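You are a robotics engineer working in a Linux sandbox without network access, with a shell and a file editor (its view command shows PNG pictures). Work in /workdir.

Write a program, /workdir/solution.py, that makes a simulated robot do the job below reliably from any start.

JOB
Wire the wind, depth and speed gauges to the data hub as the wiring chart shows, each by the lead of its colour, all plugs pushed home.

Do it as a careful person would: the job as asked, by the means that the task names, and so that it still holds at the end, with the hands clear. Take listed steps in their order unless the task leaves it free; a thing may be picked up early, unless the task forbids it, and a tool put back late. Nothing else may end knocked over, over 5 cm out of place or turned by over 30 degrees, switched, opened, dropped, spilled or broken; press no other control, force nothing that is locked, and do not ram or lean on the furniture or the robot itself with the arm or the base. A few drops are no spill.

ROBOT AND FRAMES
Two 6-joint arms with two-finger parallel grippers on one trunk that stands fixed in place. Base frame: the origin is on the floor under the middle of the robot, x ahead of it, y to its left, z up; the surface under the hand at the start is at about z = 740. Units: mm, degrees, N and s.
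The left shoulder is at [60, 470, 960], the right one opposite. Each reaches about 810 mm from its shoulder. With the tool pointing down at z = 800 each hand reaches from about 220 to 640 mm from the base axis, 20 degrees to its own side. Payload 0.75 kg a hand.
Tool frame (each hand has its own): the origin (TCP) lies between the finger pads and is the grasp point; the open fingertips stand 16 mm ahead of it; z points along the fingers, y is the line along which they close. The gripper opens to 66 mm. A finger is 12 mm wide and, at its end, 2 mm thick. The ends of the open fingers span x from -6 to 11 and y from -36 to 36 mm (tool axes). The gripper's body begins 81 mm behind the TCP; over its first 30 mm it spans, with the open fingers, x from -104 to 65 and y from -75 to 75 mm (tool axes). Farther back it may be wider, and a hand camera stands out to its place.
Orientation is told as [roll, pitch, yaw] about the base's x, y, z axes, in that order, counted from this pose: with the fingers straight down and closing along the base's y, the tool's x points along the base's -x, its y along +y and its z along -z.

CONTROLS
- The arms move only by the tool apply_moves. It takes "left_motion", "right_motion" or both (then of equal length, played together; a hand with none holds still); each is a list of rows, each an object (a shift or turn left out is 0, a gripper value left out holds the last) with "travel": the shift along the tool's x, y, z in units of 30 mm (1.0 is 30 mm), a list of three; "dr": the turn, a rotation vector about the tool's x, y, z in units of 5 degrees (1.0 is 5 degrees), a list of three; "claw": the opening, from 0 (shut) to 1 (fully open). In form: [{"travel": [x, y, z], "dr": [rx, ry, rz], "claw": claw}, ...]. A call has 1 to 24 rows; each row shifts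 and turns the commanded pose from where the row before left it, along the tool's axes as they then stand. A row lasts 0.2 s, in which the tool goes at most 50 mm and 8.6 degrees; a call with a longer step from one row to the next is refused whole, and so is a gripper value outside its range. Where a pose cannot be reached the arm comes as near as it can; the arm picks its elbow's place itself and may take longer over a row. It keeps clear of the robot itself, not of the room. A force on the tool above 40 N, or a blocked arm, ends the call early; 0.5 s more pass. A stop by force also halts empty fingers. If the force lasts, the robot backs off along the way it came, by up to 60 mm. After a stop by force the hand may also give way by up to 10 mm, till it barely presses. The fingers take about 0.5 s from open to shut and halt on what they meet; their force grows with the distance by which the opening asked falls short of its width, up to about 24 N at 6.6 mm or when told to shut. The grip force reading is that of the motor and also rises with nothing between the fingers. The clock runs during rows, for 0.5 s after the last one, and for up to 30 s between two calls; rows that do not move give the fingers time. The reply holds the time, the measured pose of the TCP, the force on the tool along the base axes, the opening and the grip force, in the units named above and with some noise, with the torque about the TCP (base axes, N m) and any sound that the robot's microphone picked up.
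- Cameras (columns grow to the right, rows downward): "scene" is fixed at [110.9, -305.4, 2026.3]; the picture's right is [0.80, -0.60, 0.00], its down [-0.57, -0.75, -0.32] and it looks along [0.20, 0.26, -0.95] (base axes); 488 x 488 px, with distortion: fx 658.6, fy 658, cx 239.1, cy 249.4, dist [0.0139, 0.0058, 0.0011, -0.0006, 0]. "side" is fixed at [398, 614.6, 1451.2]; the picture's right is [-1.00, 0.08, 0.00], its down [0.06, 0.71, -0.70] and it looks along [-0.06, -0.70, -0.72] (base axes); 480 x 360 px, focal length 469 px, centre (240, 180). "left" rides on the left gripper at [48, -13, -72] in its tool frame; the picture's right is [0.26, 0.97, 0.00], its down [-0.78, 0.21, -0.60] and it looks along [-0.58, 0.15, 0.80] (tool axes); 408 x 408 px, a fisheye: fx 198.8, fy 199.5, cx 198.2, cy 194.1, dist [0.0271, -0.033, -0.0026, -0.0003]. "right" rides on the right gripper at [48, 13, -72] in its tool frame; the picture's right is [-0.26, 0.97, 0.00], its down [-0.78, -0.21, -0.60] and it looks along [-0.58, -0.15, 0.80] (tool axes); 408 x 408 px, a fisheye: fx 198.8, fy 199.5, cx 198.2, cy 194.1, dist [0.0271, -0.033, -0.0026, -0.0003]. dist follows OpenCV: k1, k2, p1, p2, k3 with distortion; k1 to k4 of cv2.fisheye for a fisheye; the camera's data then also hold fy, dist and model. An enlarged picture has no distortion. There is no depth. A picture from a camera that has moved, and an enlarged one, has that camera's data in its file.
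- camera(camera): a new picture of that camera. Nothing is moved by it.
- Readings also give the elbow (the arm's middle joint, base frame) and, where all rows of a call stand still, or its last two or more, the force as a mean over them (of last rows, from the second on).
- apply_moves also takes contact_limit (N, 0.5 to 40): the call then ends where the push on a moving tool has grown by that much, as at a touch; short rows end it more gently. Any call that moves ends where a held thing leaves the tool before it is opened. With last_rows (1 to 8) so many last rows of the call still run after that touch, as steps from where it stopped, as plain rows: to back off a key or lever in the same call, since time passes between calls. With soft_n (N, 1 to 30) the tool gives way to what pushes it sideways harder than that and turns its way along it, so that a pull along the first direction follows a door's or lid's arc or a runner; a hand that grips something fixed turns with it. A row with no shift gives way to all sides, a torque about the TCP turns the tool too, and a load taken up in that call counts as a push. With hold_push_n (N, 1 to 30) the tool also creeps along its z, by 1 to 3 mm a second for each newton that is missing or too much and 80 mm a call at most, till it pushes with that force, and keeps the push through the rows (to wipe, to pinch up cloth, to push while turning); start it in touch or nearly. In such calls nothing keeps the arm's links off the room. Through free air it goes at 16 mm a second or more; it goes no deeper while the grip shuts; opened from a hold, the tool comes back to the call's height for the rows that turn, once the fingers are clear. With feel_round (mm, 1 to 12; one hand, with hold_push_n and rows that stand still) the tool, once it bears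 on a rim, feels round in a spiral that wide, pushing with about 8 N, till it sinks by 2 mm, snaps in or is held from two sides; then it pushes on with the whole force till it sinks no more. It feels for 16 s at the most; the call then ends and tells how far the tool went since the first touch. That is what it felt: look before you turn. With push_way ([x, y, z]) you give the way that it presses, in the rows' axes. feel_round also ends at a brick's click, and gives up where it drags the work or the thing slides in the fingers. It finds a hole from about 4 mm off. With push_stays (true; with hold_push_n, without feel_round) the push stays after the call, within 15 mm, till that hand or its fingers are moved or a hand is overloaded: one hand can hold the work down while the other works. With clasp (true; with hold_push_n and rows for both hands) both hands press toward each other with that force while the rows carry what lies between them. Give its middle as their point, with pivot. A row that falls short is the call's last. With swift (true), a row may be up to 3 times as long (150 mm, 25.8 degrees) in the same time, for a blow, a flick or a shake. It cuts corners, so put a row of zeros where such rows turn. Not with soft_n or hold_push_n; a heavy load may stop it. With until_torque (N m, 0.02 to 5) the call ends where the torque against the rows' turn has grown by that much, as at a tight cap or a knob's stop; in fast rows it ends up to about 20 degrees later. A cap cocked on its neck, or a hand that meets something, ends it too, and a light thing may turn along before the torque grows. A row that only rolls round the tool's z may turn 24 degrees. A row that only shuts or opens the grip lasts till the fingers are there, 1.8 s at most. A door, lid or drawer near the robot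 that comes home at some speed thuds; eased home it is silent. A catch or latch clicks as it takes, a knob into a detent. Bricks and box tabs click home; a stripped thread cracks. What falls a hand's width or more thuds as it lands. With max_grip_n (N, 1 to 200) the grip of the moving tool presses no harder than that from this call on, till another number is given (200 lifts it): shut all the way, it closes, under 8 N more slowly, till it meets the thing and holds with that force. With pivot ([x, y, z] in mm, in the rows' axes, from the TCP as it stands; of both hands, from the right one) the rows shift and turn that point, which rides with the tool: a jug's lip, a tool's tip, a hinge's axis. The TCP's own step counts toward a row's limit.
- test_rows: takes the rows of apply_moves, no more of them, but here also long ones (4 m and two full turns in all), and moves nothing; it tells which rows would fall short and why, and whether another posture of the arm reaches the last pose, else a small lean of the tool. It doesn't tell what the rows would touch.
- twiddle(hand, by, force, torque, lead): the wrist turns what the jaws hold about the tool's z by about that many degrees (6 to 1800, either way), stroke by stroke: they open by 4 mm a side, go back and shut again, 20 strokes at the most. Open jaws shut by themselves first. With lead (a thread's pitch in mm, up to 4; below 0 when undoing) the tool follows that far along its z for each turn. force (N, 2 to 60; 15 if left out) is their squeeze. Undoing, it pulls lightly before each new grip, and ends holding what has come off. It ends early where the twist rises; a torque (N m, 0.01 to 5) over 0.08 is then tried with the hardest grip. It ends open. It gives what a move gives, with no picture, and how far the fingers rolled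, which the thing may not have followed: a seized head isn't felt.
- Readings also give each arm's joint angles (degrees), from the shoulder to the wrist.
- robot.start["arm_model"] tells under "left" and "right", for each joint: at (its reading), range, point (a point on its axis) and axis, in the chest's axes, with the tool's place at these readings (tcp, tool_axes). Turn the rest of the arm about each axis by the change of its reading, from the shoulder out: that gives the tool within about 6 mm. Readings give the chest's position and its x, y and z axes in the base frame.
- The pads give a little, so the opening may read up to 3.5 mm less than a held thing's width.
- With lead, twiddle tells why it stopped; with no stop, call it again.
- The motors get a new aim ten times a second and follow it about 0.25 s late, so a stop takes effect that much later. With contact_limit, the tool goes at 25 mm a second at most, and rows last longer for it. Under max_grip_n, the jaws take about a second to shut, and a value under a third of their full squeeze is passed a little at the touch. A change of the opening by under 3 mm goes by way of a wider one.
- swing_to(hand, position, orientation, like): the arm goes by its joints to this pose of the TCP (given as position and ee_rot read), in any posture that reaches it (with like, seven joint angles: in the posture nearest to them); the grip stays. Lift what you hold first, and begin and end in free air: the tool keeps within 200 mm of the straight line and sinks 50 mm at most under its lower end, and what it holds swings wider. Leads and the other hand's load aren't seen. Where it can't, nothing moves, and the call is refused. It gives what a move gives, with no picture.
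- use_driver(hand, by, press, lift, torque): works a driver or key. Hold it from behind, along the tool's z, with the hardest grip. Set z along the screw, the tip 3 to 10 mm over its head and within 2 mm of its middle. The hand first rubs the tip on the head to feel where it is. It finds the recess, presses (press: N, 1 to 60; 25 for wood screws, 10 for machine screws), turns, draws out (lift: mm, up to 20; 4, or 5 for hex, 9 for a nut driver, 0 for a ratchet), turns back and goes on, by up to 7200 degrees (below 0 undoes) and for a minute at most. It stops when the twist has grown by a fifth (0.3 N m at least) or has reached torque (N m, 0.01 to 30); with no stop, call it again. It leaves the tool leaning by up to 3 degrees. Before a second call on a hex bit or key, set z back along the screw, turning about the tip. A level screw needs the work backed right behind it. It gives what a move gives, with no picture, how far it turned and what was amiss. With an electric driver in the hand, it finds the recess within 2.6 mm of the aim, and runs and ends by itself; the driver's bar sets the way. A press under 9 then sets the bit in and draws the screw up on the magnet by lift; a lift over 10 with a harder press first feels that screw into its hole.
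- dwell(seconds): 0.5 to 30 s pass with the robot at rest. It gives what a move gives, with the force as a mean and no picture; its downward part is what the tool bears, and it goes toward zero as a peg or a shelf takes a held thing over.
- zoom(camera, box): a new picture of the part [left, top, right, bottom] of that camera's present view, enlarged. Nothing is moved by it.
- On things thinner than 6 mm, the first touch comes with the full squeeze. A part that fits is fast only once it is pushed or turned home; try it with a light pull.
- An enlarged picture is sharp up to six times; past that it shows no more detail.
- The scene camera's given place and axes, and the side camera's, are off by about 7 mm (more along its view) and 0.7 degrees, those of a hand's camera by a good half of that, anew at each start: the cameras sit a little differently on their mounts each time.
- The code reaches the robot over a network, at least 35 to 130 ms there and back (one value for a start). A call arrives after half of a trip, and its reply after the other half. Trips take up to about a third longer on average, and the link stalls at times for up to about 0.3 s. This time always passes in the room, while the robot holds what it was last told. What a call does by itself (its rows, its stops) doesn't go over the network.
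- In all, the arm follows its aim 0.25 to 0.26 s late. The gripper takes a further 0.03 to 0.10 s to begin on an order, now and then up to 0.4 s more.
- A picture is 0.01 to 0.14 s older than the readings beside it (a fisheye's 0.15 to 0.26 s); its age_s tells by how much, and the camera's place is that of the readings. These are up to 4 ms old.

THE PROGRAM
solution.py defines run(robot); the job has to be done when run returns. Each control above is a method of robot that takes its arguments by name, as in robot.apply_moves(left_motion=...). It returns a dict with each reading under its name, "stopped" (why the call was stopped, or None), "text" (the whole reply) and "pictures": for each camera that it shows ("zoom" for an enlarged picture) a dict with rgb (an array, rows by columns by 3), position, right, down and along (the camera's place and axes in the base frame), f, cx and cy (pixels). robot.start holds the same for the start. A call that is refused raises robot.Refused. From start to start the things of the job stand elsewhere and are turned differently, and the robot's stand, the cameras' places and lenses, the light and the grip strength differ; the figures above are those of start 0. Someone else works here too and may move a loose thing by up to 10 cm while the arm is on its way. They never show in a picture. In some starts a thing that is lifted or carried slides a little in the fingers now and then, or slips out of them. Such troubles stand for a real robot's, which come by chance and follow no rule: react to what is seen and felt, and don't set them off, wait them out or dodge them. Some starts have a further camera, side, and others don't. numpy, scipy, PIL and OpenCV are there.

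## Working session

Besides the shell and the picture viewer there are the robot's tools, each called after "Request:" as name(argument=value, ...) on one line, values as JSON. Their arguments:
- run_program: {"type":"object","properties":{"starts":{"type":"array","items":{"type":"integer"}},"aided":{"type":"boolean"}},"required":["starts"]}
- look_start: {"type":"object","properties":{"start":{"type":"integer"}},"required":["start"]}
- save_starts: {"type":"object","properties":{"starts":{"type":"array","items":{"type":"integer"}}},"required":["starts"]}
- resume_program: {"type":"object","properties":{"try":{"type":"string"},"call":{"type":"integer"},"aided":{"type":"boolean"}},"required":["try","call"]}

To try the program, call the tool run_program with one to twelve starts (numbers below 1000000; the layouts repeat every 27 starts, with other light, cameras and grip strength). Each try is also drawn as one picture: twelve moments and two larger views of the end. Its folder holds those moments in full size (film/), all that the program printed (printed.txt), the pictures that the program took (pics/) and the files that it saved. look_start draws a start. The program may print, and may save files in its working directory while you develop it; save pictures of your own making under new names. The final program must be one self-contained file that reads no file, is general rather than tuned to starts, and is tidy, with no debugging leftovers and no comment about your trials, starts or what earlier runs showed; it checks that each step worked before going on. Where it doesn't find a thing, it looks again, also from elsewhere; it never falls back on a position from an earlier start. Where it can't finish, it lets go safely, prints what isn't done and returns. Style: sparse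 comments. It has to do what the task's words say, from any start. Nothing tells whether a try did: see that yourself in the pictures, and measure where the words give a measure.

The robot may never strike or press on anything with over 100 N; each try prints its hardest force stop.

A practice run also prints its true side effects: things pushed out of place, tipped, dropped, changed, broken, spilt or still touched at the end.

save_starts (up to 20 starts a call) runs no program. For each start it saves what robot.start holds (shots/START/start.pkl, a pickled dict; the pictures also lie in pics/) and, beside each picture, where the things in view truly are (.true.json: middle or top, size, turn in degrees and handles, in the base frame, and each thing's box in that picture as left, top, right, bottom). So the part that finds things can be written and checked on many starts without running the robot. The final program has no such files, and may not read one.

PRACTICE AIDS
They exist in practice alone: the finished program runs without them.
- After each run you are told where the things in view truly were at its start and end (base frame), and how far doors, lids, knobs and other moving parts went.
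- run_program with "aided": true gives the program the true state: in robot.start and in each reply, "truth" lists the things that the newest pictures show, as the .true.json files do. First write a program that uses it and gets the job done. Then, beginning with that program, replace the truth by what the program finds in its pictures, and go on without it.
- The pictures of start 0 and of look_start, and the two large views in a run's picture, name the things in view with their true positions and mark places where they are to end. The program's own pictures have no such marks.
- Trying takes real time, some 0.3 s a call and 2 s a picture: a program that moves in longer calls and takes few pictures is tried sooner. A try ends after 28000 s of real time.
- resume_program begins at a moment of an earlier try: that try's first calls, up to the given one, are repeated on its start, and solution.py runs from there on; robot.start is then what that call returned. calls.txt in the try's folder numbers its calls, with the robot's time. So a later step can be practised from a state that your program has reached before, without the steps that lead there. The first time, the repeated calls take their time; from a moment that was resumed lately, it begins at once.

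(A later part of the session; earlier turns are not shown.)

```bash
cd /workdir; ls; ls runs | tail -30; grep plan runs/028_start3/log.txt | head -80
```

```text
dbg
dev
pics
runs
shots
solution.py
start0
tmp
024_start126
024_start14
024_start220
024_start248
025_start113
025_start117
025_start14
025_start162
025_start23
025_start248
026_start161
026_start182
026_start203
026_start4
027_start10
027_start12
027_start13
027_start161
027_start182
027_start3
027_start4
027_start7
028_start15
028_start16
028_start17
028_start18
028_start19
028_start21
028_start22
028_start3
[ 38   48] plan blue (-112,-198 h22) -> 137.5: right pitch 15 ASIDE RELAY to (-240,-10 h75)
[ 56   83] plan red (-66,-126 h7) -> -237.5: right pitch 25 roll 0
[ 90  136] plan red (-81,-34 h37) -> -55.0: right pitch 25 roll 5
[128  198] plan yellow (-91,99 h15) -> -137.5: left pitch 25 RELAY to (-70,-115 h-30)
[146  230] plan yellow (-110,189 h52) -> 55.0: left pitch 25 roll 0
[173  271] plan yellow (-71,-110 h-30) -> -137.5: right pitch 25 roll 0
[203  315] plan blue (-71,-282 h-8) -> 0.0: right pitch 15 RELAY to (-240,-205 h-75)
[220  346] plan blue (-234,-201 h-30) -> 0.0: right pitch 15 RELAY to (-220,-190 h-60)
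[237  372] plan blue (-217,-186 h-30) -> 0.0: right pitch 15 RELAY to (-220,-190 h-60)
[254  401] plan blue (-220,-189 h-30) -> 0.0: right pitch 15 RELAY to (-220,-190 h-60)
[271  429] plan blue (-220,-188 h-30) -> 0.0: right pitch 15 RELAY to (-220,-190 h-60)
[288  457] plan blue (-216,-188 h-30) -> 0.0: right pitch 15 RELAY to (-220,-190 h-60)
[305  486] plan blue (-218,-188 h-30) -> 0.0: right pitch 15 RELAY to (-220,-190 h-60)
[322  513] plan blue (-221,-188 h-30) -> 0.0: right pitch 15 RELAY to (-220,-190 h-60)
[339  541] plan blue (-219,-186 h-30) -> 0.0: right pitch 15 RELAY to (-220,-190 h-60)
[356  569] plan blue (-220,-188 h-30) -> 0.0: right pitch 15 RELAY to (-220,-190 h-60)
[373  597] plan blue (-219,-188 h-30) -> 0.0: right pitch 15 RELAY to (-220,-190 h-60)
[390  625] plan blue (-218,-188 h-30) -> 0.0: right pitch 15 RELAY to (-220,-190 h-60)
[407  653] plan blue (-219,-188 h-30) -> 0.0: right pitch 15 RELAY to (-220,-190 h-60)
[424  681] plan blue (-220,-186 h-30) -> 0.0: right pitch 15 RELAY to (-220,-190 h-60)
[441  709] plan blue (-217,-186 h-30) -> 0.0: right pitch 15 RELAY to (-220,-190 h-60)
[458  736] plan blue (-220,-188 h-30) -> 0.0: right pitch 15 RELAY to (-220,-190 h-60)
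[475  764] plan blue (-219,-186 h-30) -> 0.0: right pitch 15 RELAY to (-220,-190 h-60)
[492  792] plan blue (-220,-189 h-30) -> 0.0: right pitch 15 RELAY to (-220,-190 h-60)
[509  820] plan blue (-219,-189 h-30) -> 0.0: right pitch 15 RELAY to (-220,-190 h-60)
[526  847] plan blue (-219,-186 h-30) -> 0.0: right pitch 15 RELAY to (-220,-190 h-60)
[543  875] plan blue (-220,-188 h-30) -> 0.0: right pitch 15 RELAY to (-220,-190 h-60)
[560  903] plan blue (-218,-188 h-30) -> 0.0: right pitch 15 RELAY to (-220,-190 h-60)
[577  932] plan blue (-218,-185 h-30) -> 0.0: right pitch 15 RELAY to (-220,-190 h-60)
[594  959] plan blue (-220,-186 h-30) -> 0.0: right pitch 15 RELAY to (-220,-190 h-60)
```

```bash
cd /workdir; wc -l dev/p*.py; cat dev/p3_job.py
```

```text
  583 dev/p1_core.py
  272 dev/p2_arm.py
  613 dev/p3_job.py
   13 dev/plot.py
   65 dev/plugfit.py
 1546 total


# ---------------------------------------------------------------- grips

def tool_pose(position, heading=0.0, pitch=0.0):
    return pose(position, turn([0, 0, heading]) @ turn([0, -pitch, 0]) @ TOOL_DOWN)


def grip_pose(pitch, heading=0.0):
    """The tool's pose in the frame of a plug that it grips from above."""
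    return tool_pose([GRIP_X, 0, 1 - PLUG_HALF], heading, pitch) @ pose(-FINGERTIP)


GRIP_X = -19.0
STAND_OFF = 35.0
WIDEST_GAP = 2.2
MOST_STEPS = 30
PLUG_WIDTHS = (13.0, 17.5)
CABLE_WIDTHS = (0.8, 4.8)
PLUGGING_GRIPS = (grip_pose(25), grip_pose(16))
MOVING_GRIPS = (grip_pose(15), grip_pose(0), grip_pose(25), grip_pose(0, 180), grip_pose(20, 180), grip_pose(-12))
HAND_CORNERS = np.array([[x, y, -81] for x in (-104, -20, 65) for y in (-70, 0, 70)] + [[60, 0, -60]], float)
FINGER_ZONE = plane_grid([GRIP_X - 10, -18, 0], [1.5, 0, 0], [0, 1, 0], (15, 37)).reshape(-1, 3)
LYING = PLUG_HALF - SOCKET_HEIGHT
COUNTER_HALVES = [cube([-110, y, 0], [200, 175, 40]) for y in (135, -175)]
CHART_LOOKOUTS = ((230, 110, 310, 53), (190, 100, 270, 57), (270, 130, 330, 52))
COUNTER_LOOKOUTS = ((300, 165, 360, 31), (280, 210, 390, 30))

# A place to grip a lead: a plug's pose, or a like one on its cable, so far behind the plug.
Handle = namedtuple("Handle", "cost pose behind opening")
# How to move a plug; without a place to put it down, it goes into its socket.
Plan = namedtuple("Plan", "hand handle grip place")


def middle_of(plug):
    return apply(plug, PLUG_MIDDLE)


def distance(first, second):
    return np.linalg.norm(middle_of(first) - middle_of(second))


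def lying_plug(middle, heading):
    return level_pose(middle, heading) @ pose(-PLUG_MIDDLE)


# ---------------------------------------------------------------- the job

class Job:
    def __init__(self, robot):
        self.robot = robot
        self.hands = [Hand(robot, side) for side in ("left", "right")]
        self.camera = None  # the fixed camera that shows the panel
        self.camera_shift = np.eye(4)
        self.panel = None
        self.top = None
        self.wiring = {}  # socket: colour
        self.order = []
        self.gaps = {}  # socket: how far the plug in it seems to stand out
        self.snapped = {}  # socket: the widest gap with which its plug still counts as home
        self.loose = {}  # colour: the poses of the plugs on the counter
        self.misses = []  # hands and places where a grip failed
        self.jams = []  # hands and sockets where plugging in failed
        self.clearings = 0
        self.held = None  # the pose of the held plug in the tool's frame

    def socket(self, y, roll=0.0):
        return self.panel @ pose([0, y, 0], turn([roll, 0, 0]))

    def local(self, points):
        return apply(inv(self.panel), points)

    def sockets(self, colour):
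        return sorted(y for y, wanted in self.wiring.items() if wanted == colour)

    def open_sockets(self, colour):
        return [y for y in self.sockets(colour) if y not in self.gaps]

    def anchors(self, colour):
        return [self.socket(y) for y in self.sockets(colour) if y in self.gaps]

    def is_home(self, y):
        return self.gaps.get(y, np.inf) < self.snapped.get(y, -np.inf)

    def park(self, hand, aside=470, height=1020):
        rest = tool_pose([330, aside * hand.sign, height], pitch=(height - 1020) / 5)
        if np.linalg.norm(hand.pose[:3, 3] - rest[:3, 3]) > 40:
            rise = max(TABLE_Z + 160 - hand.pose[2, 3], 0)
            hand.move(pose(rise * (UP + 0.5 * unit(rest[:3, 3] - hand.pose[:3, 3]) * [1, 1, 0])) @ hand.pose, rest)

    # Looking

    def fixed_view(self, points):
        """An enlarged picture of the points from the fixed camera."""
        box = View(self.robot.start["pictures"][self.camera], self.camera_shift).box(points)
        return View(self.robot.zoom(camera=self.camera, box=box)["pictures"]["zoom"], self.camera_shift)

    def find_panel(self):
        """The panel's pose; its known height sets the fixed camera's right."""
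        for rest in ((470, 1020), (200, 1140), (330, 1140)):
            self.clear_view(*rest)
            for self.camera in [name for name in ("scene", "side") if name in self.robot.start["pictures"]]:
                view = self.fixed_view(cube([540, 0, TABLE_Z + 80], [150, 450, 40]))
                rough = spot_panel(view, pose([500, 50, TABLE_Z + SOCKET_HEIGHT]), (140, 240))
                if rough is None:
                    continue
                views = [self.fixed_view(apply(rough, half)) for half in COUNTER_HALVES]
                panel, share = fit_displays(views, rough, rough @ pose([40, -50, 50]), [10, 10, 12, 0.01, 0.01, 3])
                if share > 0.7:
                    self.camera_shift = pose((TABLE_Z + SOCKET_HEIGHT - panel[2, 3]) * UP)
                    return self.camera_shift @ panel
        raise Trouble("the gauges aren't to be seen")

    def hand_view(self, hand, back, aside, height, pitch):
        """A picture from a hand held high, with its camera level."""
        station = self.panel @ tool_pose([-back, aside * hand.sign - 40, height], pitch=pitch)
        try:
            hand.move(station @ level_pose([0, 0, 0], 90 - heading_of(hand.mount)), opening=8, rest=3)
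            return hand.look_down(self.panel)
        finally:
            self.clear_view()

    def read_chart(self):
        for station in CHART_LOOKOUTS:
            for hand in self.hands:
                with suppress(Trouble):
                    return read_wiring(self.hand_view(hand, *station), self.panel)
        return read_wiring(self.fixed_view(apply(self.panel, cube([120, -50, 110], [110, 260, 100]))), self.panel)

    def overviews(self):
        """Ways to get pictures of the counter's two halves, the handiest first."""
        eye = View(self.robot.start["pictures"][self.camera]).eye
        if unit(eye - apply(self.panel, [-120, -50, LYING]))[2] > 0.89:
            yield lambda: [self.fixed_view(apply(self.panel, half)) for half in COUNTER_HALVES]
        for station in COUNTER_LOOKOUTS:
            yield lambda: [self.hand_view(hand, *station) for hand in self.hands]

    def gap(self, views, y):
        """How far the plug in a socket stands out from home; None if there is none."""
        half, colour = int(y < -20), self.wiring[y]
        plug, share = fit_plug(views[half], colour, self.socket(y), [4, 2, 0.1, 0.1, 2, 2], (5, 3, 3))
        gap, aside, _ = PLUG_MIDDLE - apply(inv(self.socket(y)), middle_of(plug))
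        body, _ = views[half].sample(apply(plug, plane_grid([-28, -4, 0], [2, 0, 0], [0, 2, 0], (12, 5))))
        filled = colour_masks(body / self.top.whites[half])[colour].mean()
        return gap if filled + share > (0.7 if y in self.snapped else 1.3) and gap < 8 and abs(aside) < 4 else None

    def loose_plugs(self, colour):
        """The plugs of a colour that lie on the counter, as many as it has open sockets."""
        sights = [(eye, unit(middle_of(anchor) - eye)) for anchor in self.anchors(colour) for eye in self.top.eyes]
        plugs = [plug for score, plug in self.top.plugs(colour) if score > 0.45
                 and all(np.linalg.norm(np.cross(middle_of(plug) - eye, sight)) > 12 for eye, sight in sights)]
        return plugs[:len(self.open_sockets(colour))]

    def take_stock(self, views):
        """Finds the plugs in the sockets and on the counter; tells whether all of them showed."""
        self.top = TopView(views, self.panel @ pose([-160, -20, LYING]), (175, 345))
        self.gaps = {y: gap for y in self.wiring if (gap := self.gap(views, y)) is not None}
        self.loose = {colour: self.loose_plugs(colour) if self.open_sockets(colour) else [] for colour in COLOURS}
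        return len(self.gaps) + sum(map(len, self.loose.values())) == len(self.wiring)

    def survey(self):
        """Takes stock, and again from elsewhere while a plug is missing."""
        self.top = None
        for overview in self.overviews():
            with suppress(Trouble):
                if self.take_stock(overview()):
                    break
        if self.top is None:
            raise Trouble("the counter isn't to be seen")
        self.snapped = {y: gap for y, gap in self.snapped.items() if y in self.gaps}

    def hidden_plug(self, colour):
        """A plug that doesn't show is taken to be where its cable ends, and is drawn out by that."""
        for known in self.anchors(colour):
            path = self.top.follow(colour, known)
            if len(path) * CABLE_STEP > 120:
                plug = path[-1] @ level_pose([0, 0, 0], 180) @ pose(-SLEEVE_END)
                self.misses += [(hand, plug) for hand in self.hands] * 4
                return [plug]
        return []

    def prepare(self, hand):
        """Ties a hand's readings to its fingertips and to the panel."""
        y = 95 if hand.sign > 0 else -137
        for back in (220, 245, 195):
            stations = [self.panel @ tool_pose([d - back, y + d, 70]) for d in (-20, 0, 20)]
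            hand.move(raised(stations[0], 80), opening=FULL_OPENING)
            if hand.find_fingertips(stations):
                break
        for aside, back in ((0, 87), (-25, 110), (25, 130)):
            hand.move(self.panel @ tool_pose([-back, y + aside, 76], pitch=40), rest=3)
            if hand.find_sockets(self.panel, hand.look()):
                return
        raise Trouble(f"the {hand.side} hand doesn't see the sockets")

    # Planning

    def fits(self, hand, tool, margin=0.0):
        """Whether a hand can stand and hover there, clear of the panel and above what stands beside it."""
        x, y, z = apply(inv(self.panel) @ tool, HAND_CORNERS).T
        needed = np.where(x > -15, np.clip(42 + 0.5 * x, 35, 80), np.where((y < -320) | (y > 235), 24, -30))
        return (bool(np.all(z > needed)) and hand.near(raised(tool, 55), margin - 10)
                and hand.ease(tool) > margin)

    def roll_for(self, hand, grip, y):
        """The least roll about the pin with which a hand reaches a socket."""
        for roll in -hand.sign * np.arange(0, 31, 5):
            if hand.ease(self.socket(y, roll) @ pose([3, 0, 0]) @ grip) > 2:
                return roll
        return None

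    def takers(self, y, leeway):
        """The hands and grips that can plug into a socket, from the handiest to one worse by the leeway."""
        options = [(abs(roll) + 12 * rank + 25 * self.jams.count((hand, y)), hand, grip)
                   for hand in self.hands for rank, grip in enumerate(PLUGGING_GRIPS)
                   if (roll := self.roll_for(hand, grip, y)) is not None]
        if not options:
            raise Trouble("no hand reaches a socket")
        options.sort(key=lambda option: option[0])
        return [(hand, grip) for cost, hand, grip in options if cost <= options[0][0] + leeway]

    def pairs(self, colour):
        """A lead's loose plugs with their sockets, in an order that neither crosses nor drags it."""
        plugs, sockets = self.loose[colour], self.open_sockets(colour)
        if len(plugs) < len(sockets):
            return [(plug, min(sockets, key=lambda y: distance(plug, self.socket(y)))) for plug in plugs]
        left = sum((plug[:3, 1] for plug in plugs), self.panel[:3, 1])

        def rank(pair):
            ways = [(distance(plug, self.socket(pair[1])), plug is pair[0]) for plug in plugs]
            return sum(-way if own else 5 * max(way - CABLE_LENGTH, 0) for way, own in ways)

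        return sorted(zip(sorted(plugs, key=lambda plug: middle_of(plug) @ left), sockets), key=rank)

    def clearance(self, colours, points):
        """How far points lie outside the loops that these leads are yet to form."""
        x, y, _ = np.moveaxis(self.local(points), -1, 0)
        least, corner = np.full(np.shape(x), np.inf), 55
        for colour in filter(self.open_sockets, colours):
            low, high = self.sockets(colour)
            depth = np.sqrt(max(CABLE_LENGTH ** 2 - 1.7 * (high - low) ** 2, 0)) / 2 - SLEEVE_END[0]
            beyond = np.stack([-x - depth, np.maximum(low - y, y - high)]) + corner
            outside = np.linalg.norm(np.maximum(beyond, 0), axis=0) + np.minimum(beyond.max(0), 0) - corner
            least = np.minimum(least, outside)
        return least

    def in_the_way(self, order):
        """The loose plugs that a lead wired before theirs would cover, the longest way first."""
        covered = [(colour, plug, y) for rank, colour in enumerate(order) for plug, y in self.pairs(colour)
                   if self.clearance(order[:rank], middle_of(plug)) < 28]
        return sorted(covered, key=lambda task: -distance(task[1], self.socket(task[2])))

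    def best_order(self):
        """The order of the leads: few plugs in the way, and the long ways last."""
        ways = {colour: sum(distance(plug, self.socket(y)) for plug, y in self.pairs(colour)) for colour in self.loose}
        return min(permutations(sorted(ways)), key=lambda order: 250 * len(self.in_the_way(order))
                   - sum(rank * ways[colour] for rank, colour in enumerate(order)))

    def handle(self, colour, place, behind):
        """Rates a place to grip by the room that the fingers have there."""
        half = CABLE_HALF if behind else PLUG_HALF
        zone, beside = apply(place, FINGER_ZONE), np.abs(FINGER_ZONE[:, 1]) - half
        met = self.top.at(self.top.others(colour), zone) | self.top.at(self.top.masks[colour], zone) & (beside > 7)
        room = np.sort(np.append(beside[met], [10] * 4))[3]
        x, y, _ = self.local(zone).T
        under = any(np.any((x > -60) & (np.abs(y - taken) < 14)) for taken in self.gaps)
        cost = 2 * max(8 - room, 0) + 20 * np.clip(3.5 - room, 0, 5) + 250 * under
        cost += 30 + 0.12 * behind if behind else 0
        return Handle(cost, place, behind, 2 * (half + np.clip(room - 1.5, 3, 6)))

    def handles(self, colour, plug):
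        """Where to grip a plug or its cable, the best first."""
        handles = [self.handle(colour, plug, 0.0)]
        for count, point in list(enumerate(self.top.follow(colour, plug), 1))[2:52:2]:
            behind = count * CABLE_STEP + GRIP_X - SLEEVE_END[0]
            handles.append(self.handle(colour, point @ pose([-GRIP_X, 0, 0]), behind))
        return sorted(handles, key=lambda handle: handle.cost)

    def swept(self, colours):
        """What lies inside these leads' loose loops, as a picture; it would be dragged along."""
        picture = np.zeros(self.top.source.shape, np.uint8)
        for colour in colours:
            points = [point[:3, 3] for plug in self.loose[colour] for point in [plug] + self.top.follow(colour, plug)]
            if points:
                cv2.fillConvexPoly(picture, cv2.convexHull(self.top.cells(np.array(points))[:, ::-1].copy()), 1)
        return picture

    def resting_places(self, colour, plug, handle):
        """Places on the counter where a plug could be put down, as (cost, pose), the best first."""
< truncated lines 296-317 >
...    for bight in self.top.follow(colour, plug)[:45][-1:]:
            cost += 25 * (1 - (unit(middles - bight[:3, 3]) * ways).sum(1))
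        for partner in self.anchors(colour) + [other for other in self.loose[colour] if other is not plug]:
            cost += 0.12 * np.maximum(200 - np.linalg.norm(middles - middle_of(partner), axis=1), 0)
        for anchor in self.anchors(colour):
            taut = np.linalg.norm(tails - apply(anchor, SLEEVE_END), axis=1) + max(handle.behind, 60) + 30
            cost += 5 * np.maximum(taut - CABLE_LENGTH, 0)
        if handle.behind:
            cost += 2 * np.maximum(70 - travel, 0) + 0.5 * np.maximum(turning - 50, 0)
        return [(cost[k], lying_plug(middles[k], heading[k])) for k in cost.argsort()[:2500]]

    def relay(self, colour, plug, handle, givers, takers, urgent, limit):
        """The best hand, grip and place for putting a plug down, if it can be where a taker reaches it."""
        best = (100 + limit, None)
        for cost, place in self.resting_places(colour, plug, handle) if givers else []:
            if cost >= best[0]:
                break
            if not any(self.fits(hand, place @ grip, 6) for hand, grip in takers):
                cost += 150 if urgent else 25
            goal = place @ pose([-handle.behind, 0, 0])
            for hand, grip in givers if cost < best[0] else []:
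                if hand.near(raised(goal @ grip, 65), 0) and self.fits(hand, goal @ grip, 1):
                    best = (cost, Plan(hand, handle, grip, goal))
                    break
        return best[1]

    def plan(self, colour, plug, y, aside, limit):
        """How to take a plug toward its socket with a grip that costs no more than the limit."""
        takers = self.takers(y, limit / 3.5)
        for handle in self.handles(colour, plug):
            failed = [hand for hand, place in self.misses if distance(place, handle.pose) < 40]
            hands = [hand for hand in self.hands if handle.cost + 45 * failed.count(hand) <= limit]
            direct = not aside and not handle.behind
            for hand, grip in takers if direct else []:
                if hand in hands and self.fits(hand, plug @ grip):
                    return Plan(hand, handle, grip, None)
            givers = [(hand, grip) for grip in MOVING_GRIPS for hand in hands if self.fits(hand, handle.pose @ grip)]
            if plan := self.relay(colour, plug, handle, givers, takers, direct, limit):
                return plan
        return None

    def tasks(self):
        """What could be done next, the best first: plug, socket, whether it only goes aside, dearest grip."""
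        for task in self.in_the_way(self.order) if self.clearings < 4 else []:
            yield *task, True, 70
        for colour in filter(self.open_sockets, self.order):
            self.loose[colour] = self.loose[colour] or self.hidden_plug(colour)
            for limit in (70, 140, 250, 400):
                for plug, y in self.pairs(colour):
                    yield colour, plug, y, False, limit

    # Handling

    def locate(self, hand, colour, plug, grip):
        """A lying plug's pose as the hand sees it from close above."""
        near = TopView([hand.look()], pose(middle_of(plug)), (70, 70)).plugs(colour)
        near = [seen for _, seen in near if distance(seen, plug) < 35]
        if not near:
            raise Trouble(f"the {colour} plug isn't where it was")
        plug = near[0]
        for _ in range(3):
            if not self.fits(hand, plug @ grip, -4):
                raise Trouble(f"the {colour} plug has moved out of reach")
            hand.move(raised(plug @ grip, 32), step=10, rest=2)
            view = hand.zoom(hand.box(apply(plug, cube([-20, 0, 0], [32, 16, 14]))))
            seen, share = fit_plug(view, colour, plug, [4, 4, 3, 3, 3, 8], (6, 4, 2, 1, 1))
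            if share < 0.45:
                raise Trouble(f"the {colour} plug isn't clearly to be seen")
            middle = middle_of(seen)
            middle[2] = max(middle[2], TABLE_Z + PLUG_HALF - 2)
            before, plug = plug, lying_plug(middle, heading_of(seen))
            if distance(before, plug) < 7 and abs(wrap(heading_of(before) - heading_of(plug))) < 10:
                break
        return plug

    def locate_cable(self, hand, colour, place):
        """A place on a cable as the hand sees it from close above."""
        point = place @ pose([GRIP_X, 0, CABLE_HALF - PLUG_HALF])
        near = TopView([hand.look()], pose(point[:3, 3]), (45, 45))
        shown = cv2.GaussianBlur(np.float32(near.masks[colour]), (0, 0), 1.2)
        line = np.outer(np.arange(-10, 11, 2), [1, 0, 0])
        options = [(aside, bend) for aside in range(-12, 13) for bend in range(-20, 21, 10)]
        scores = [near.at(shown, apply(point @ level_pose([0, aside, 0], bend), line)).mean() - 0.01 * abs(aside)
                  for aside, bend in options]
        if max(scores) < 0.35:
            raise Trouble(f"the {colour} cable isn't where it was")
        aside, bend = options[np.argmax(scores)]
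        return place @ level_pose([GRIP_X, aside, 0], bend) @ pose([-GRIP_X, 0, 0])

    def close_on(self, hand, place, grip, widths):
        hand.move(raised(place @ grip, 18), step=6)
        hand.move(place @ grip, step=4, way=-UP)
        hand.move(hand.pose)
        hand.grip(0)
        if not widths[0] < hand.width < widths[1]:
            raise Trouble(f"the fingers closed to {hand.width} mm")
        self.held = inv(grip)

    def pick(self, hand, colour, handle, grip):
        above = pose([0, 15 * hand.sign, 140]) @ handle.pose @ grip
        hand.move(above, raised(handle.pose @ grip, 55), opening=APPROACH_OPENING, rest=2)
        if handle.behind:
            place, widths = raised(self.locate_cable(hand, colour, handle.pose), -4), CABLE_WIDTHS
        else:
            place, widths = self.locate(hand, colour, handle.pose, grip), PLUG_WIDTHS
        if handle.opening < APPROACH_OPENING:
            hand.grip(handle.opening)
        self.close_on(hand, place, grip, widths)
        back = np.clip(self.local(hand.pose[:3, 3])[0] + 65, 0, 20)
        hand.move(pose(30 * UP - back * self.panel[:3, 0]) @ hand.pose, step=8, rest=2)

    def carry(self, hand, goal):
        """Takes the held plug over the other leads to a pose."""
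        ends = [hand.pose @ self.held, goal]
        height = TABLE_Z + SOCKET_HEIGHT + 30
        stations = [raised(end, max(height - end[2, 3], 0)) for end in ends] + [goal]
        hand.move(*[station @ inv(self.held) for station in stations], step=15, rest=2)

    def let_go(self, hand):
        hand.move(hand.pose)
        hand.grip(APPROACH_OPENING)
        away = np.cross(np.cross(hand.pose[:3, 1], UP), hand.pose[:3, 1])
        self.held = None
        hand.move(pose(55 * away) @ hand.pose, step=10)

    def put_down(self, hand, place):
        self.carry(hand, raised(place, 12))
        hand.move(raised(place, 1.5) @ inv(self.held), step=4, way=-UP)
        self.let_go(hand)

    def pin_tip(self, hand, socket):
        """Where the held plug's pin ends, in the socket's frame."""
        return apply(inv(socket) @ hand.pose @ self.held, [PIN_LENGTH, 0, 0])

    def aim(self, socket, depth, aside=(0, 0)):
        """The tool's pose that brings the pin's end to a depth in the socket."""
        return socket @ pose([depth - PIN_LENGTH, *aside]) @ inv(self.held)

    def sight(self, hand, y, reaches):
        """Measures the socket and the held plug with the same camera; tells how well the ring showed."""
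        plug = hand.pose @ self.held
        points = np.vstack([apply(plug, cube([-20, 0, 0], [22, 11, 11])),
                            apply(self.socket(y), cube([0, 0, 0], [0, 13, 13]))])
        views = [hand.look(), hand.zoom(hand.box(points))]
        shares = hand.sight_panel(self.panel, views, [3, 3, 3, 1, 1, 1], reaches)
        plug, share = fit_plug(views[1], self.wiring[y], hand.pose @ self.held, [4, 1.5, 3, 2, 8, 2], (6, 4, 2, 1, 1))
        if share < 0.45:
            raise Trouble(f"the {self.wiring[y]} plug isn't in the fingers as it should be")
        self.held = inv(hand.pose) @ plug
        return shares[y]

    def line_up(self, hand, y, socket):
        """Holds the plug straight before its socket, with the whole ring in sight."""
        for _ in range(4):
            ring = self.sight(hand, y, (6, 4, 2, 1, 1))
            if ring < 0.3:
                hand.find_ring(self.panel, y)
            elif np.linalg.norm(turn_vector((inv(hand.pose) @ self.aim(socket, 0))[:3, :3])) < 5:
                return
            hand.move(self.aim(socket, -STAND_OFF), step=6, rest=2)
        raise Trouble("the socket isn't clearly to be seen")

    def enter(self, hand, socket, aside):
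        """Nudges the pin into the socket's mouth."""
        for _ in range(3):
            hand.move(self.aim(socket, -3, aside), step=1.5)
            if np.linalg.norm(self.pin_tip(hand, socket)[1:] - aside) < 1.4:
                break
            hand.move(self.aim(socket, -12, aside), step=3)
            hand.move(self.aim(socket, -7, aside), step=1.5)
        for _ in range(3):
            hand.move(self.aim(socket, 4.5, aside), step=1.0, way=socket[:3, 0])
            tip = self.pin_tip(hand, socket)
            if tip[0] > 2.2 or np.linalg.norm(tip[1:] - aside) > 2.2:
                break
        return tip[0] > 2.2

    def push_home(self, hand, socket):
        """Pushes harder and harder; tells whether the plug snapped in."""
        for force in (4, 9, 13, 17, 22, 27):
            tip = self.pin_tip(hand, socket)
            if hand.heard_snap or np.linalg.norm(tip[1:]) > 4:
                break
            goal = self.aim(socket, max(tip[0], PIN_LENGTH), tip[1:] / 2)
            hand.move(goal, step=1.0, rest=3, way=socket[:3, 0], force=force)
        hand.move(hand.pose, rest=2)
        return hand.heard_snap

    def plug_in(self, hand, y, grip):
        socket = self.socket(y, self.roll_for(hand, grip, y))
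        self.carry(hand, socket @ pose([-STAND_OFF - PIN_LENGTH, 0, 0]))
        for aside in np.array([(0, 0), (0, 0), (0, -1.3), (0, 1.3), (1.3, 0), (-1.3, 0)]):
            self.line_up(hand, y, socket)
            hand.move(self.aim(socket, -10), step=4, rest=2)
            self.sight(hand, y, (3, 2, 1, 1))
            if self.enter(hand, socket, aside) and self.push_home(hand, socket):
                return self.let_go(hand)
            hand.move(self.aim(socket, -10), self.aim(socket, -STAND_OFF), step=3, rest=2)
        raise Trouble(f"the {self.wiring[y]} plug doesn't go home")

    def push_again(self, hand, y, grip):
        """Grips a plug that seems to stand proud of its socket and pushes it home."""
        socket = self.socket(y, self.roll_for(hand, grip, y))
        plug = socket @ pose([-self.gaps[y], 0, 0])
        stations = raised(pose([-50, 0, 0]) @ plug @ grip, 100), raised(pose([-20, 0, 0]) @ plug @ grip, 35)
        hand.move(*stations, opening=APPROACH_OPENING, rest=3)
        hand.sight_panel(self.panel, [hand.look()], [4, 4, 4, 1, 1, 1], (5, 3, 2, 1, 1))
        self.close_on(hand, plug, grip, PLUG_WIDTHS)
        self.sight(hand, y, (2, 1, 1))
        if not self.push_home(hand, socket):
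            self.sight(hand, y, (2, 1, 1))
            if y not in self.snapped or self.pin_tip(hand, socket)[0] < PIN_LENGTH - WIDEST_GAP:
                raise Trouble(f"the {self.wiring[y]} plug doesn't go home")
            self.snapped[y] = self.gaps[y] + 1
        self.let_go(hand)

    def recover(self, hand):
        """Puts down what the hand may hold, and takes the hand up."""
        if self.held is not None and hand.width > 1 and not hand.heard_snap:
            plug = inv(self.panel) @ hand.pose @ self.held
            back = self.panel @ pose([min(-80 - plug[0, 3], 0), 0, 0])
            place = back @ level_pose([*plug[:2, 3], LYING + 2], heading_of(plug))
            self.held, held = None, self.held
            hand.move(back @ plug @ inv(held), place @ inv(held), step=6)
        self.let_go(hand)

    def step(self):
        """Does the next thing that can be done."""
        for y in self.gaps:
            if not self.is_home(y):
                hand, grip = self.takers(y, 0)[0]
                return self.seat(self.push_again, hand, y, grip)
        for colour, plug, y, aside, limit in self.tasks():
            if plan := self.plan(colour, plug, y, aside, limit):
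                break
        else:
            raise Trouble("no hand can get at a loose plug")
        hand, handle, grip, place = plan
        self.clearings += aside
        if not self.attempt(hand, lambda: self.pick(hand, colour, handle, grip)):
            self.misses.append((hand, handle.pose))
        elif place is not None:
            self.attempt(hand, lambda: self.put_down(hand, place))
        else:
            self.seat(self.plug_in, hand, y, grip)

    def seat(self, action, hand, y, grip):
        """Runs an action that is to get a plug home, and notes how it went."""
        if not self.attempt(hand, lambda: action(hand, y, grip)):
            self.jams.append((hand, y))
        if hand.heard_snap:
            self.snapped.setdefault(y, WIDEST_GAP)

    def attempt(self, hand, action):
        """Runs an action; if it fails, leaves the hand empty and clear."""
        hand.heard_snap = False
        try:
            action()
            return True
        except Trouble:
            try:
                self.recover(hand)
            except Trouble:
                self.held = None
                hand.retreat()
            return False

    def clear_view(self, *rest):
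        for hand in self.hands:
            if not any(self.attempt(hand, lambda: self.park(hand, *rest)) for _ in range(3)):
                raise Trouble(f"the {hand.side} arm doesn't get out of the way")

    def work(self):
        self.panel = self.find_panel()
        for hand in self.hands:
            self.clear_view()
            if not any(self.attempt(hand, lambda: self.prepare(hand)) for _ in range(2)):
                raise Trouble(f"the {hand.side} hand doesn't see the sockets")
        self.clear_view()
        self.wiring = self.read_chart()
        self.survey()
        self.order = self.best_order()
        for _ in range(MOST_STEPS):
            if all(map(self.is_home, self.wiring)):
                return
            self.step()
            self.clear_view()
            self.survey()


def run(robot):
    job = Job(robot)
    try:
        job.work()
    except Trouble as trouble:
        print(f"Gave up: {trouble}.")
        with suppress(Trouble):
            job.clear_view()
    if not job.wiring:
        print("Not done: no lead is plugged in.")
    for y, colour in job.wiring.items():
        if not job.is_home(y):
            print(f"Not done: the {colour} lead isn't home in {'the hub' if y in HUB_SOCKETS else 'its gauge'}.")
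```

```bash
cd /workdir; sed -n 292,322p dev/p3_job.py; grep plan runs/028_start21/log.txt | head -40; cat dev/p2_arm.py
```

```text
        room = cv2.distanceTransform(np.uint8(~(taken | self.top.others(colour))), cv2.DIST_L2, 5) * self.top.CELL
        edge = self.local(apply(self.top.frame, [self.top.front_edge(), 0, 0]))[0]
        earlier = self.order[:self.order.index(colour)]

        # A plug drawn by its cable trails, and so points back to where it lay.
        x, y, heading = np.mgrid[-280:-69:10, -265:201:15, -90:91:181 if handle.behind else 15].reshape(3, -1)
        middles = apply(self.panel, np.stack([x, y, np.full(len(x), LYING)], 1))
        back = middle_of(plug) - middles
        heading = np.degrees(np.arctan2(back[:, 1], back[:, 0])) if handle.behind else heading + heading_of(self.panel)
        ways = turn(np.outer(heading, UP))[:, :, 0]
        tails = middles - max(handle.behind, 60) * ways
        spines = middles[:, None] + ways[:, None] * np.array([22, 7, -3, -13, -28])[:, None]
        travel, turning = np.linalg.norm(back, axis=1), np.abs(wrap(heading - heading_of(handle.pose)))

        cost = -np.minimum((self.top.at(room, spines) + [15, 0, 0, 0, 10]).min(1), 35)
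        cost += 0.04 * travel + 0.06 * np.abs(heading) + 0.04 * turning
        cost += 1.5 * np.maximum(50 - self.clearance(earlier, middles), 0)
        cost += 40 * self.top.at(self.swept(earlier), spines).max(1)
        cost += 3 * np.maximum(edge + 18 - x, 0) + np.maximum(edge + 15 - self.local(tails)[:, 0], 0)
        for bight in self.top.follow(colour, plug)[:45][-1:]:
            cost += 25 * (1 - (unit(middles - bight[:3, 3]) * ways).sum(1))
        for partner in self.anchors(colour) + [other for other in self.loose[colour] if other is not plug]:
            cost += 0.12 * np.maximum(200 - np.linalg.norm(middles - middle_of(partner), axis=1), 0)
        for anchor in self.anchors(colour):
            taut = np.linalg.norm(tails - apply(anchor, SLEEVE_END), axis=1) + max(handle.behind, 60) + 30
            cost += 5 * np.maximum(taut - CABLE_LENGTH, 0)
        if handle.behind:
            cost += 2 * np.maximum(70 - travel, 0) + 0.5 * np.maximum(turning - 50, 0)
        return [(cost[k], lying_plug(middles[k], heading[k])) for k in cost.argsort()[:2500]]

    def relay(self, colour, plug, handle, givers, takers, urgent, limit):
[ 38   51] plan blue (-57,-172 h-38) -> 137.5: left pitch 15 ASIDE RELAY to (-230,-85 h75)
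[ 57   90] plan blue (-117,-249 h7) -> 0.0: right pitch 15 ASIDE RELAY to (-190,-265 h-45)
[ 74  123] plan red (-119,-81 h-23) -> -237.5: left pitch 15 RELAY to (-110,-190 h-45)
[ 92  158] plan red (-116,-188 h-45) -> -237.5: right pitch 25 roll 0
[119  203] plan red (-79,-4 h45) -> -55.0: left pitch 25 roll 0
[145  247] plan yellow (-130,79 h-23) -> -137.5: left pitch 0 RELAY to (-90,-130 h-60)
[162  280] plan yellow (-91,165 h37) -> 55.0: left pitch 25 roll 0
[188  322] plan yellow (-91,-124 h-45) -> -137.5: left pitch 25 roll 0
[236  394] plan blue (-190,-269 h-15) -> 0.0: right pitch 15 RELAY to (-180,-250 h-30)
[253  422] plan blue (-181,-250 h-8) -> 0.0: right pitch 15 RELAY to (-180,-250 h-30)
[270  450] plan blue (-180,-248 h-8) -> 0.0: right pitch 15 RELAY to (-180,-250 h-30)
[287  479] plan blue (-181,-250 h-8) -> 0.0: right pitch 15 RELAY to (-180,-250 h-30)
[304  508] plan blue (-182,-249 h-8) -> 0.0: right pitch 15 RELAY to (-180,-250 h-30)
[321  537] plan blue (-181,-249 h-8) -> 0.0: right pitch 15 RELAY to (-180,-250 h-30)
[338  566] plan blue (-181,-252 h-8) -> 0.0: right pitch 15 RELAY to (-180,-250 h-30)
[355  595] plan blue (-182,-250 h-8) -> 0.0: right pitch 15 RELAY to (-180,-250 h-30)
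[372  624] plan blue (-182,-250 h-8) -> 0.0: right pitch 15 RELAY to (-180,-250 h-30)
[389  653] plan blue (-184,-249 h-8) -> 0.0: right pitch 15 RELAY to (-180,-250 h-30)
[406  681] plan blue (-180,-250 h-8) -> 0.0: right pitch 15 RELAY to (-180,-250 h-30)
[423  710] plan blue (-184,-250 h-8) -> 0.0: right pitch 15 RELAY to (-180,-250 h-30)
[440  739] plan blue (-184,-248 h-8) -> 0.0: right pitch 15 RELAY to (-180,-250 h-30)
[457  768] plan blue (-182,-248 h-8) -> 0.0: right pitch 15 RELAY to (-180,-250 h-30)
[474  796] plan blue (-181,-249 h-15) -> 0.0: left pitch 25 roll 0
[505  846] plan blue (-241,39 h82) -> 137.5: left pitch 16 roll 0


# ---------------------------------------------------------------- the arms

class Chain:
    """An arm's kinematics, in the frame of its readings."""

    def __init__(self, start, side):
        model = start["arm_model"][side]
        chest = pose(start["chest position"], np.array(start["chest axes"], float).T)
        self.joints = np.flatnonzero(np.linalg.norm(model["axis"], axis=1) > 0.5)
        self.home = np.array(model["at"], float)[self.joints]
        self.limits = np.array(model["range"], float)[self.joints].T
        self.points = apply(chest, model["point"])[self.joints]
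        self.axes = unit(np.array(model["axis"], float)[self.joints] @ chest[:3, :3].T)
        tool = Rotation.from_matrix(np.array(model["tool_axes"], float).T).as_matrix()
        self.tool = chest @ pose(model["tcp"], tool)

    def links(self, angles):
        """The joints' axes and points, and the tool's pose."""
        link, axes, points = np.eye(4), [], []
        for rotation, axis, point in zip(turn(self.axes * (angles - self.home)[:, None]), self.axes, self.points):
            axes.append(link[:3, :3] @ axis)
            points.append(apply(link, point))
            link = link @ pose(point - rotation @ point, rotation)
        return axes, points, link @ self.tool

    def forward(self, angles):
        """The tool's pose, and how it changes with each joint."""
        axes, points, tool = self.links(angles)
        return tool, np.hstack([np.radians(np.cross(axes, tool[:3, 3] - points)), axes]).T

    def solve(self, target, angles):
        """The joint angles for a pose, next to the given ones; None if it is out of reach."""
        for _ in range(25):
            tool, slopes = self.forward(angles)
            miss = np.append(target[:3, 3] - tool[:3, 3], turn_vector(target[:3, :3] @ tool[:3, :3].T))
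            if np.abs(miss).max() < 0.01:
                return angles
            step = np.linalg.solve(slopes.T @ slopes + 1e-3 * np.eye(6), slopes.T @ miss)
            angles = np.clip(angles + step * min(1, 25 / np.abs(step).max()), *self.limits)
        return None

    def stretch(self, target):
        """How far the wrist's middle lies from the shoulder for a pose."""
        return np.linalg.norm(apply(target @ inv(self.tool), self.points[4]) - self.points[1])

    def ease(self, target):
        """By how many degrees a pose keeps clear of joint limits, straight joints and the trunk."""
        angles = self.solve(target, self.home)
        if angles is None:
            return -90.0
        room = np.minimum(angles - self.limits[0], self.limits[1] - angles).min()
        elbow = np.linalg.norm(self.links(angles)[1][2][:2])
        return min(room - 4, angles[2] - 38, angles[4] - 20, (elbow - TRUNK_CLEARANCE) / 3)


def straight_path(start, targets, step):
    for end in targets:
        shift, rotation = end[:3, 3] - start[:3, 3], turn_vector(start[:3, :3].T @ end[:3, :3])
        count = int(max(np.linalg.norm(shift) / step, np.linalg.norm(rotation) / min(step, 5.0))) + 1
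        for share in np.arange(1, count + 1) / count:
            yield pose(start[:3, 3] + share * shift, start[:3, :3] @ turn(share * rotation))
        start = end


class Hand:
    """An arm with its gripper and camera, steered in the world frame."""

    def __init__(self, robot, side):
        self.robot, self.side = robot, side
        self.sign = 1 if side == "left" else -1
        self.chain = Chain(robot.start, side)
        self.reply = robot.start
        self.lens = robot.start["pictures"][side]
        self.mount = inv(self.read_pose()) @ View(self.lens).frame
        self.mount_shift = np.zeros(3)
        self.tilt, self.shift = np.eye(3), np.zeros(3)
        self.slack, self.push, self.lag = np.zeros((3, 6))
        self.heard_snap = False

    def read(self, name):
        return self.reply[f"{self.side}_{name}"]

    def read_pose(self):
        rotation = Rotation.from_euler("xyz", self.read("ee_rot"), degrees=True).as_matrix()
        return pose(self.read("position"), rotation @ TOOL_DOWN)

    def to_world(self, reading):
        return pose(reading[:3, 3] + self.shift, self.tilt @ reading[:3, :3])

    def to_reading(self, world):
        return pose(world[:3, 3] - self.shift, self.tilt.T @ world[:3, :3])

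    @property
    def pose(self):
        return self.to_world(self.read_pose())

    @property
    def width(self):
        return self.read("gripper_width")

    def ease(self, target):
        return self.chain.ease(self.to_reading(target))

    def near(self, target, margin):
        return self.chain.stretch(self.to_reading(target)) < 590 - margin

    def correct(self, change, views=()):
        """Takes in that the hand, and the views it has just taken, truly stand changed by this."""
        reading, truly = self.read_pose(), change @ self.pose
        self.tilt, self.shift = truly[:3, :3] @ reading[:3, :3].T, truly[:3, 3] - reading[:3, 3]
        for view in views:
            view.frame = change @ view.frame

    def play(self, rows):
        for first in range(0, len(rows), 24):
            try:
                self.reply = self.robot.apply_moves(**{f"{self.side}_motion": rows[first:first + 24]})
            except self.robot.Refused as refusal:
                raise Trouble(f"a move was refused: {refusal}") from refusal
            self.heard_snap |= "snap" in self.reply["text"]
            if self.reply["stopped"]:
                self.slack, self.push, self.lag = np.zeros((3, 6))
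                raise Trouble(f"the {self.side} hand was stopped: {self.reply['stopped']}")

    def angles(self):
        angles = self.chain.solve(self.read_pose(), np.array(self.read("joint angles"))[self.chain.joints])
        if angles is None:
            raise Trouble(f"the {self.side} arm is at the end of its reach")
        return angles

    def move(self, *targets, step=24.0, opening=None, rest=0, way=None, force=0.0):
        """Takes the TCP along straight lines, adding to each joint what its friction swallows.

        way is a direction in which the hand may meet something, and force a further push in it.
        The joints' aims then stay ahead of the hand, and the next free move takes that back.
        """
        angles, slack, before = self.angles(), self.slack, self.push + self.lag
        aim = self.chain.forward(angles + slack + before)[0]
        push, lag = np.zeros((2, 6))
        if way is not None:
            slopes = self.chain.forward(angles)[1]
            push = force * way @ slopes[:3] / JOINT_STIFFNESS
            lag = self.lag - np.linalg.solve(slopes, np.append(way * (way @ slopes[:3] @ self.lag), np.zeros(3)))
        places = list(straight_path(self.read_pose(), [self.to_reading(target) for target in targets], step))
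        rows = []
        for count, place in enumerate(places, 1):
            wanted = self.chain.solve(place, angles)
            if wanted is None:
                raise Trouble(f"the way is out of the {self.side} arm's reach")
            moving = np.abs(wanted - angles) > JOINT_GRAIN
            slack = np.where(moving, np.sign(wanted - angles) * JOINT_PLAY, slack)
            angles = np.where(moving, wanted, angles)
            lead = before + (push + lag - before) * count / len(places)
            for goal in straight_path(aim, [self.chain.forward(angles + slack + lead)[0]], 45.0):
                change = inv(aim) @ goal
                rows.append({"travel": (change[:3, 3] / 30).tolist(), "dr": (turn_vector(change[:3, :3]) / 5).tolist()})
                aim = goal
        if opening is not None:
            rows[0]["claw"] = opening / FULL_OPENING
        self.slack, self.push, self.lag = slack, push, lag
        self.play(rows + [{"travel": [0, 0, 0]}] * rest)
        if way is not None:
            self.lag = lag + angles - self.angles()
        elif np.linalg.norm(self.pose[:3, 3] - targets[-1][:3, 3]) > 35:
            raise Trouble(f"the {self.side} hand fell short")

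    def grip(self, opening):
        self.play([{"claw": opening / FULL_OPENING}])

    def retreat(self):
        """Lets go and draws the hand up and toward its shoulder, whatever its posture."""
        self.grip(APPROACH_OPENING)
        now = self.read_pose()
        way = unit(unit(self.chain.points[1] - now[:3, 3]) + 2 * UP)
        self.play([{"travel": (0.5 * way @ now[:3, :3]).tolist()}] * 5)

    def view(self, data):
        reading = View(data).frame @ inv(self.mount)
        return View(data, self.to_world(reading) @ pose(self.mount_shift) @ inv(reading))

    def look(self):
        return self.view(self.robot.camera(camera=self.side)["pictures"][self.side])

    def zoom(self, box):
        return self.view(self.robot.zoom(camera=self.side, box=box)["pictures"]["zoom"])

    def box(self, points):
        """The part of the camera's picture that holds the points."""
        whole = View(self.lens)
        whole.frame = self.pose @ pose(self.mount_shift) @ self.mount
        return whole.box(points)

    def find_fingertips(self, stations):
        """Finds how the camera sits on the hand, from the open fingertips: dark at every station."""
        across = np.array([0, self.width / 2, 0])
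        box = self.box(apply(self.pose, cube(FINGERTIP, [10, 44, 8])))
        brightness = 0
        for station in stations:
            self.move(station, rest=2)
            view = self.zoom(box)
            brightness = np.maximum(brightness, cv2.GaussianBlur(view.rgb.max(2), (0, 0), 1.0))
        view.frame = self.mount
        pixels = np.argwhere(brightness < 0.6 * np.percentile(brightness, 70))[:, ::-1]
        rays = []
        for side in (across, -across):
            root, end = view.project(FINGERTIP + side + [[0, 0, -22] + 0.25 * side, [0, 0, 0]])
            near = pixels[np.linalg.norm(pixels - end, axis=1) < np.linalg.norm(root - end)]
            if not len(near):
                return False
            rays.append(view.ray(near[(near @ (end - root)).argmax()]))
        depths = np.linalg.lstsq(np.stack([rays[0], -rays[1]], 1), 2 * across, rcond=None)[0]
        seen = view.eye + depths[:, None] * rays
        shift = FINGERTIP - seen.mean(0)
        if np.linalg.norm(shift) > 16 or np.abs(seen[0] - seen[1] - 2 * across).max() > 1.8:
            return False
        self.mount_shift = shift
        return True

    def panorama(self):
        """The camera's picture at three times its size, its half beyond the fingers made sharp tile by tile."""
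        view = self.look()
        tile = np.array(view.rgb.shape[1::-1]) // 4
        view.rgb = cv2.resize(np.float32(view.rgb), None, fx=3, fy=3)
        view.focal, view.centre = 3 * view.focal, 3 * view.centre + 1
        for corner in list(np.ndindex(4, 2)) * tile:
            part = self.zoom([*corner.tolist(), *(corner + tile).tolist()])
            pixels = 3 * corner + np.indices(3 * tile).T
            colours, seen = part.sample(view.eye + 500 * view.ray(pixels))
            at = tuple(pixels[seen].T[::-1])
            lit = view.rgb[at].max(1) > 20
            view.rgb[at] = colours[seen] * (view.rgb[at][lit].sum() / (colours[seen][lit].sum() + 1))
        return view

    def look_down(self, panel):
        """A sharp picture from high up, set right by the displays in it."""
        view = self.panorama()
        rough, eye = spot_panel(view, panel, (70, 70), lean=50), pose(view.eye)
        if rough is None:
            raise Trouble(f"the {self.side} hand doesn't see the gauges")
        skew = Rotation.align_vectors(*(unit(apply(frame, DISPLAYS) - view.eye) for frame in (rough, panel)))[0]
        rough = eye @ pose(rotation=skew.as_matrix()) @ inv(eye) @ panel
        seen, share = fit_displays([view], rough, eye, [6, 6, 6, 2, 2, 2])
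        if share < 0.7:
            raise Trouble(f"the {self.side} hand doesn't see the gauges clearly")
        view.frame = panel @ inv(seen) @ view.frame
        return view

    def find_sockets(self, panel, view):
        """Corrects the hand's pose, however far off, by the rings in its view; tells whether it could."""
        seen = match_rings(view, panel)
        if seen is None:
            return False
        self.correct(panel @ inv(seen), [view])
        shares = self.sight_panel(panel, [view], [8, 8, 8, 3, 3, 3], (3, 2, 1, 1))
        return sum(share > 0.6 for share in shares.values()) >= 3

    def find_ring(self, panel, y):
        """Corrects the hand's place by a ring that shows near to where a socket should."""
        offsets = spot_rings(self.look(), panel) - [y, 0]
        for offset in offsets[np.linalg.norm(offsets, axis=1) < 22][:1]:
            self.correct(pose(-panel[:3, 1:3] @ offset))

    def sight_panel(self, panel, views, spread, reaches):
        """Corrects the hand's pose by the panel's edges in its views; tells how well each ring showed."""
        pictures = [(view, paleness(view.rgb)) for view in views]
        seen, marks = fit_shape(panel, pose(self.pose[:3, 3]), spread, pictures, panel_outline, reaches, 15)
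        shares = ring_shares(marks)
        if max(shares.values()) > 0.2:
            self.correct(panel @ inv(seen), views)
        return shares
```

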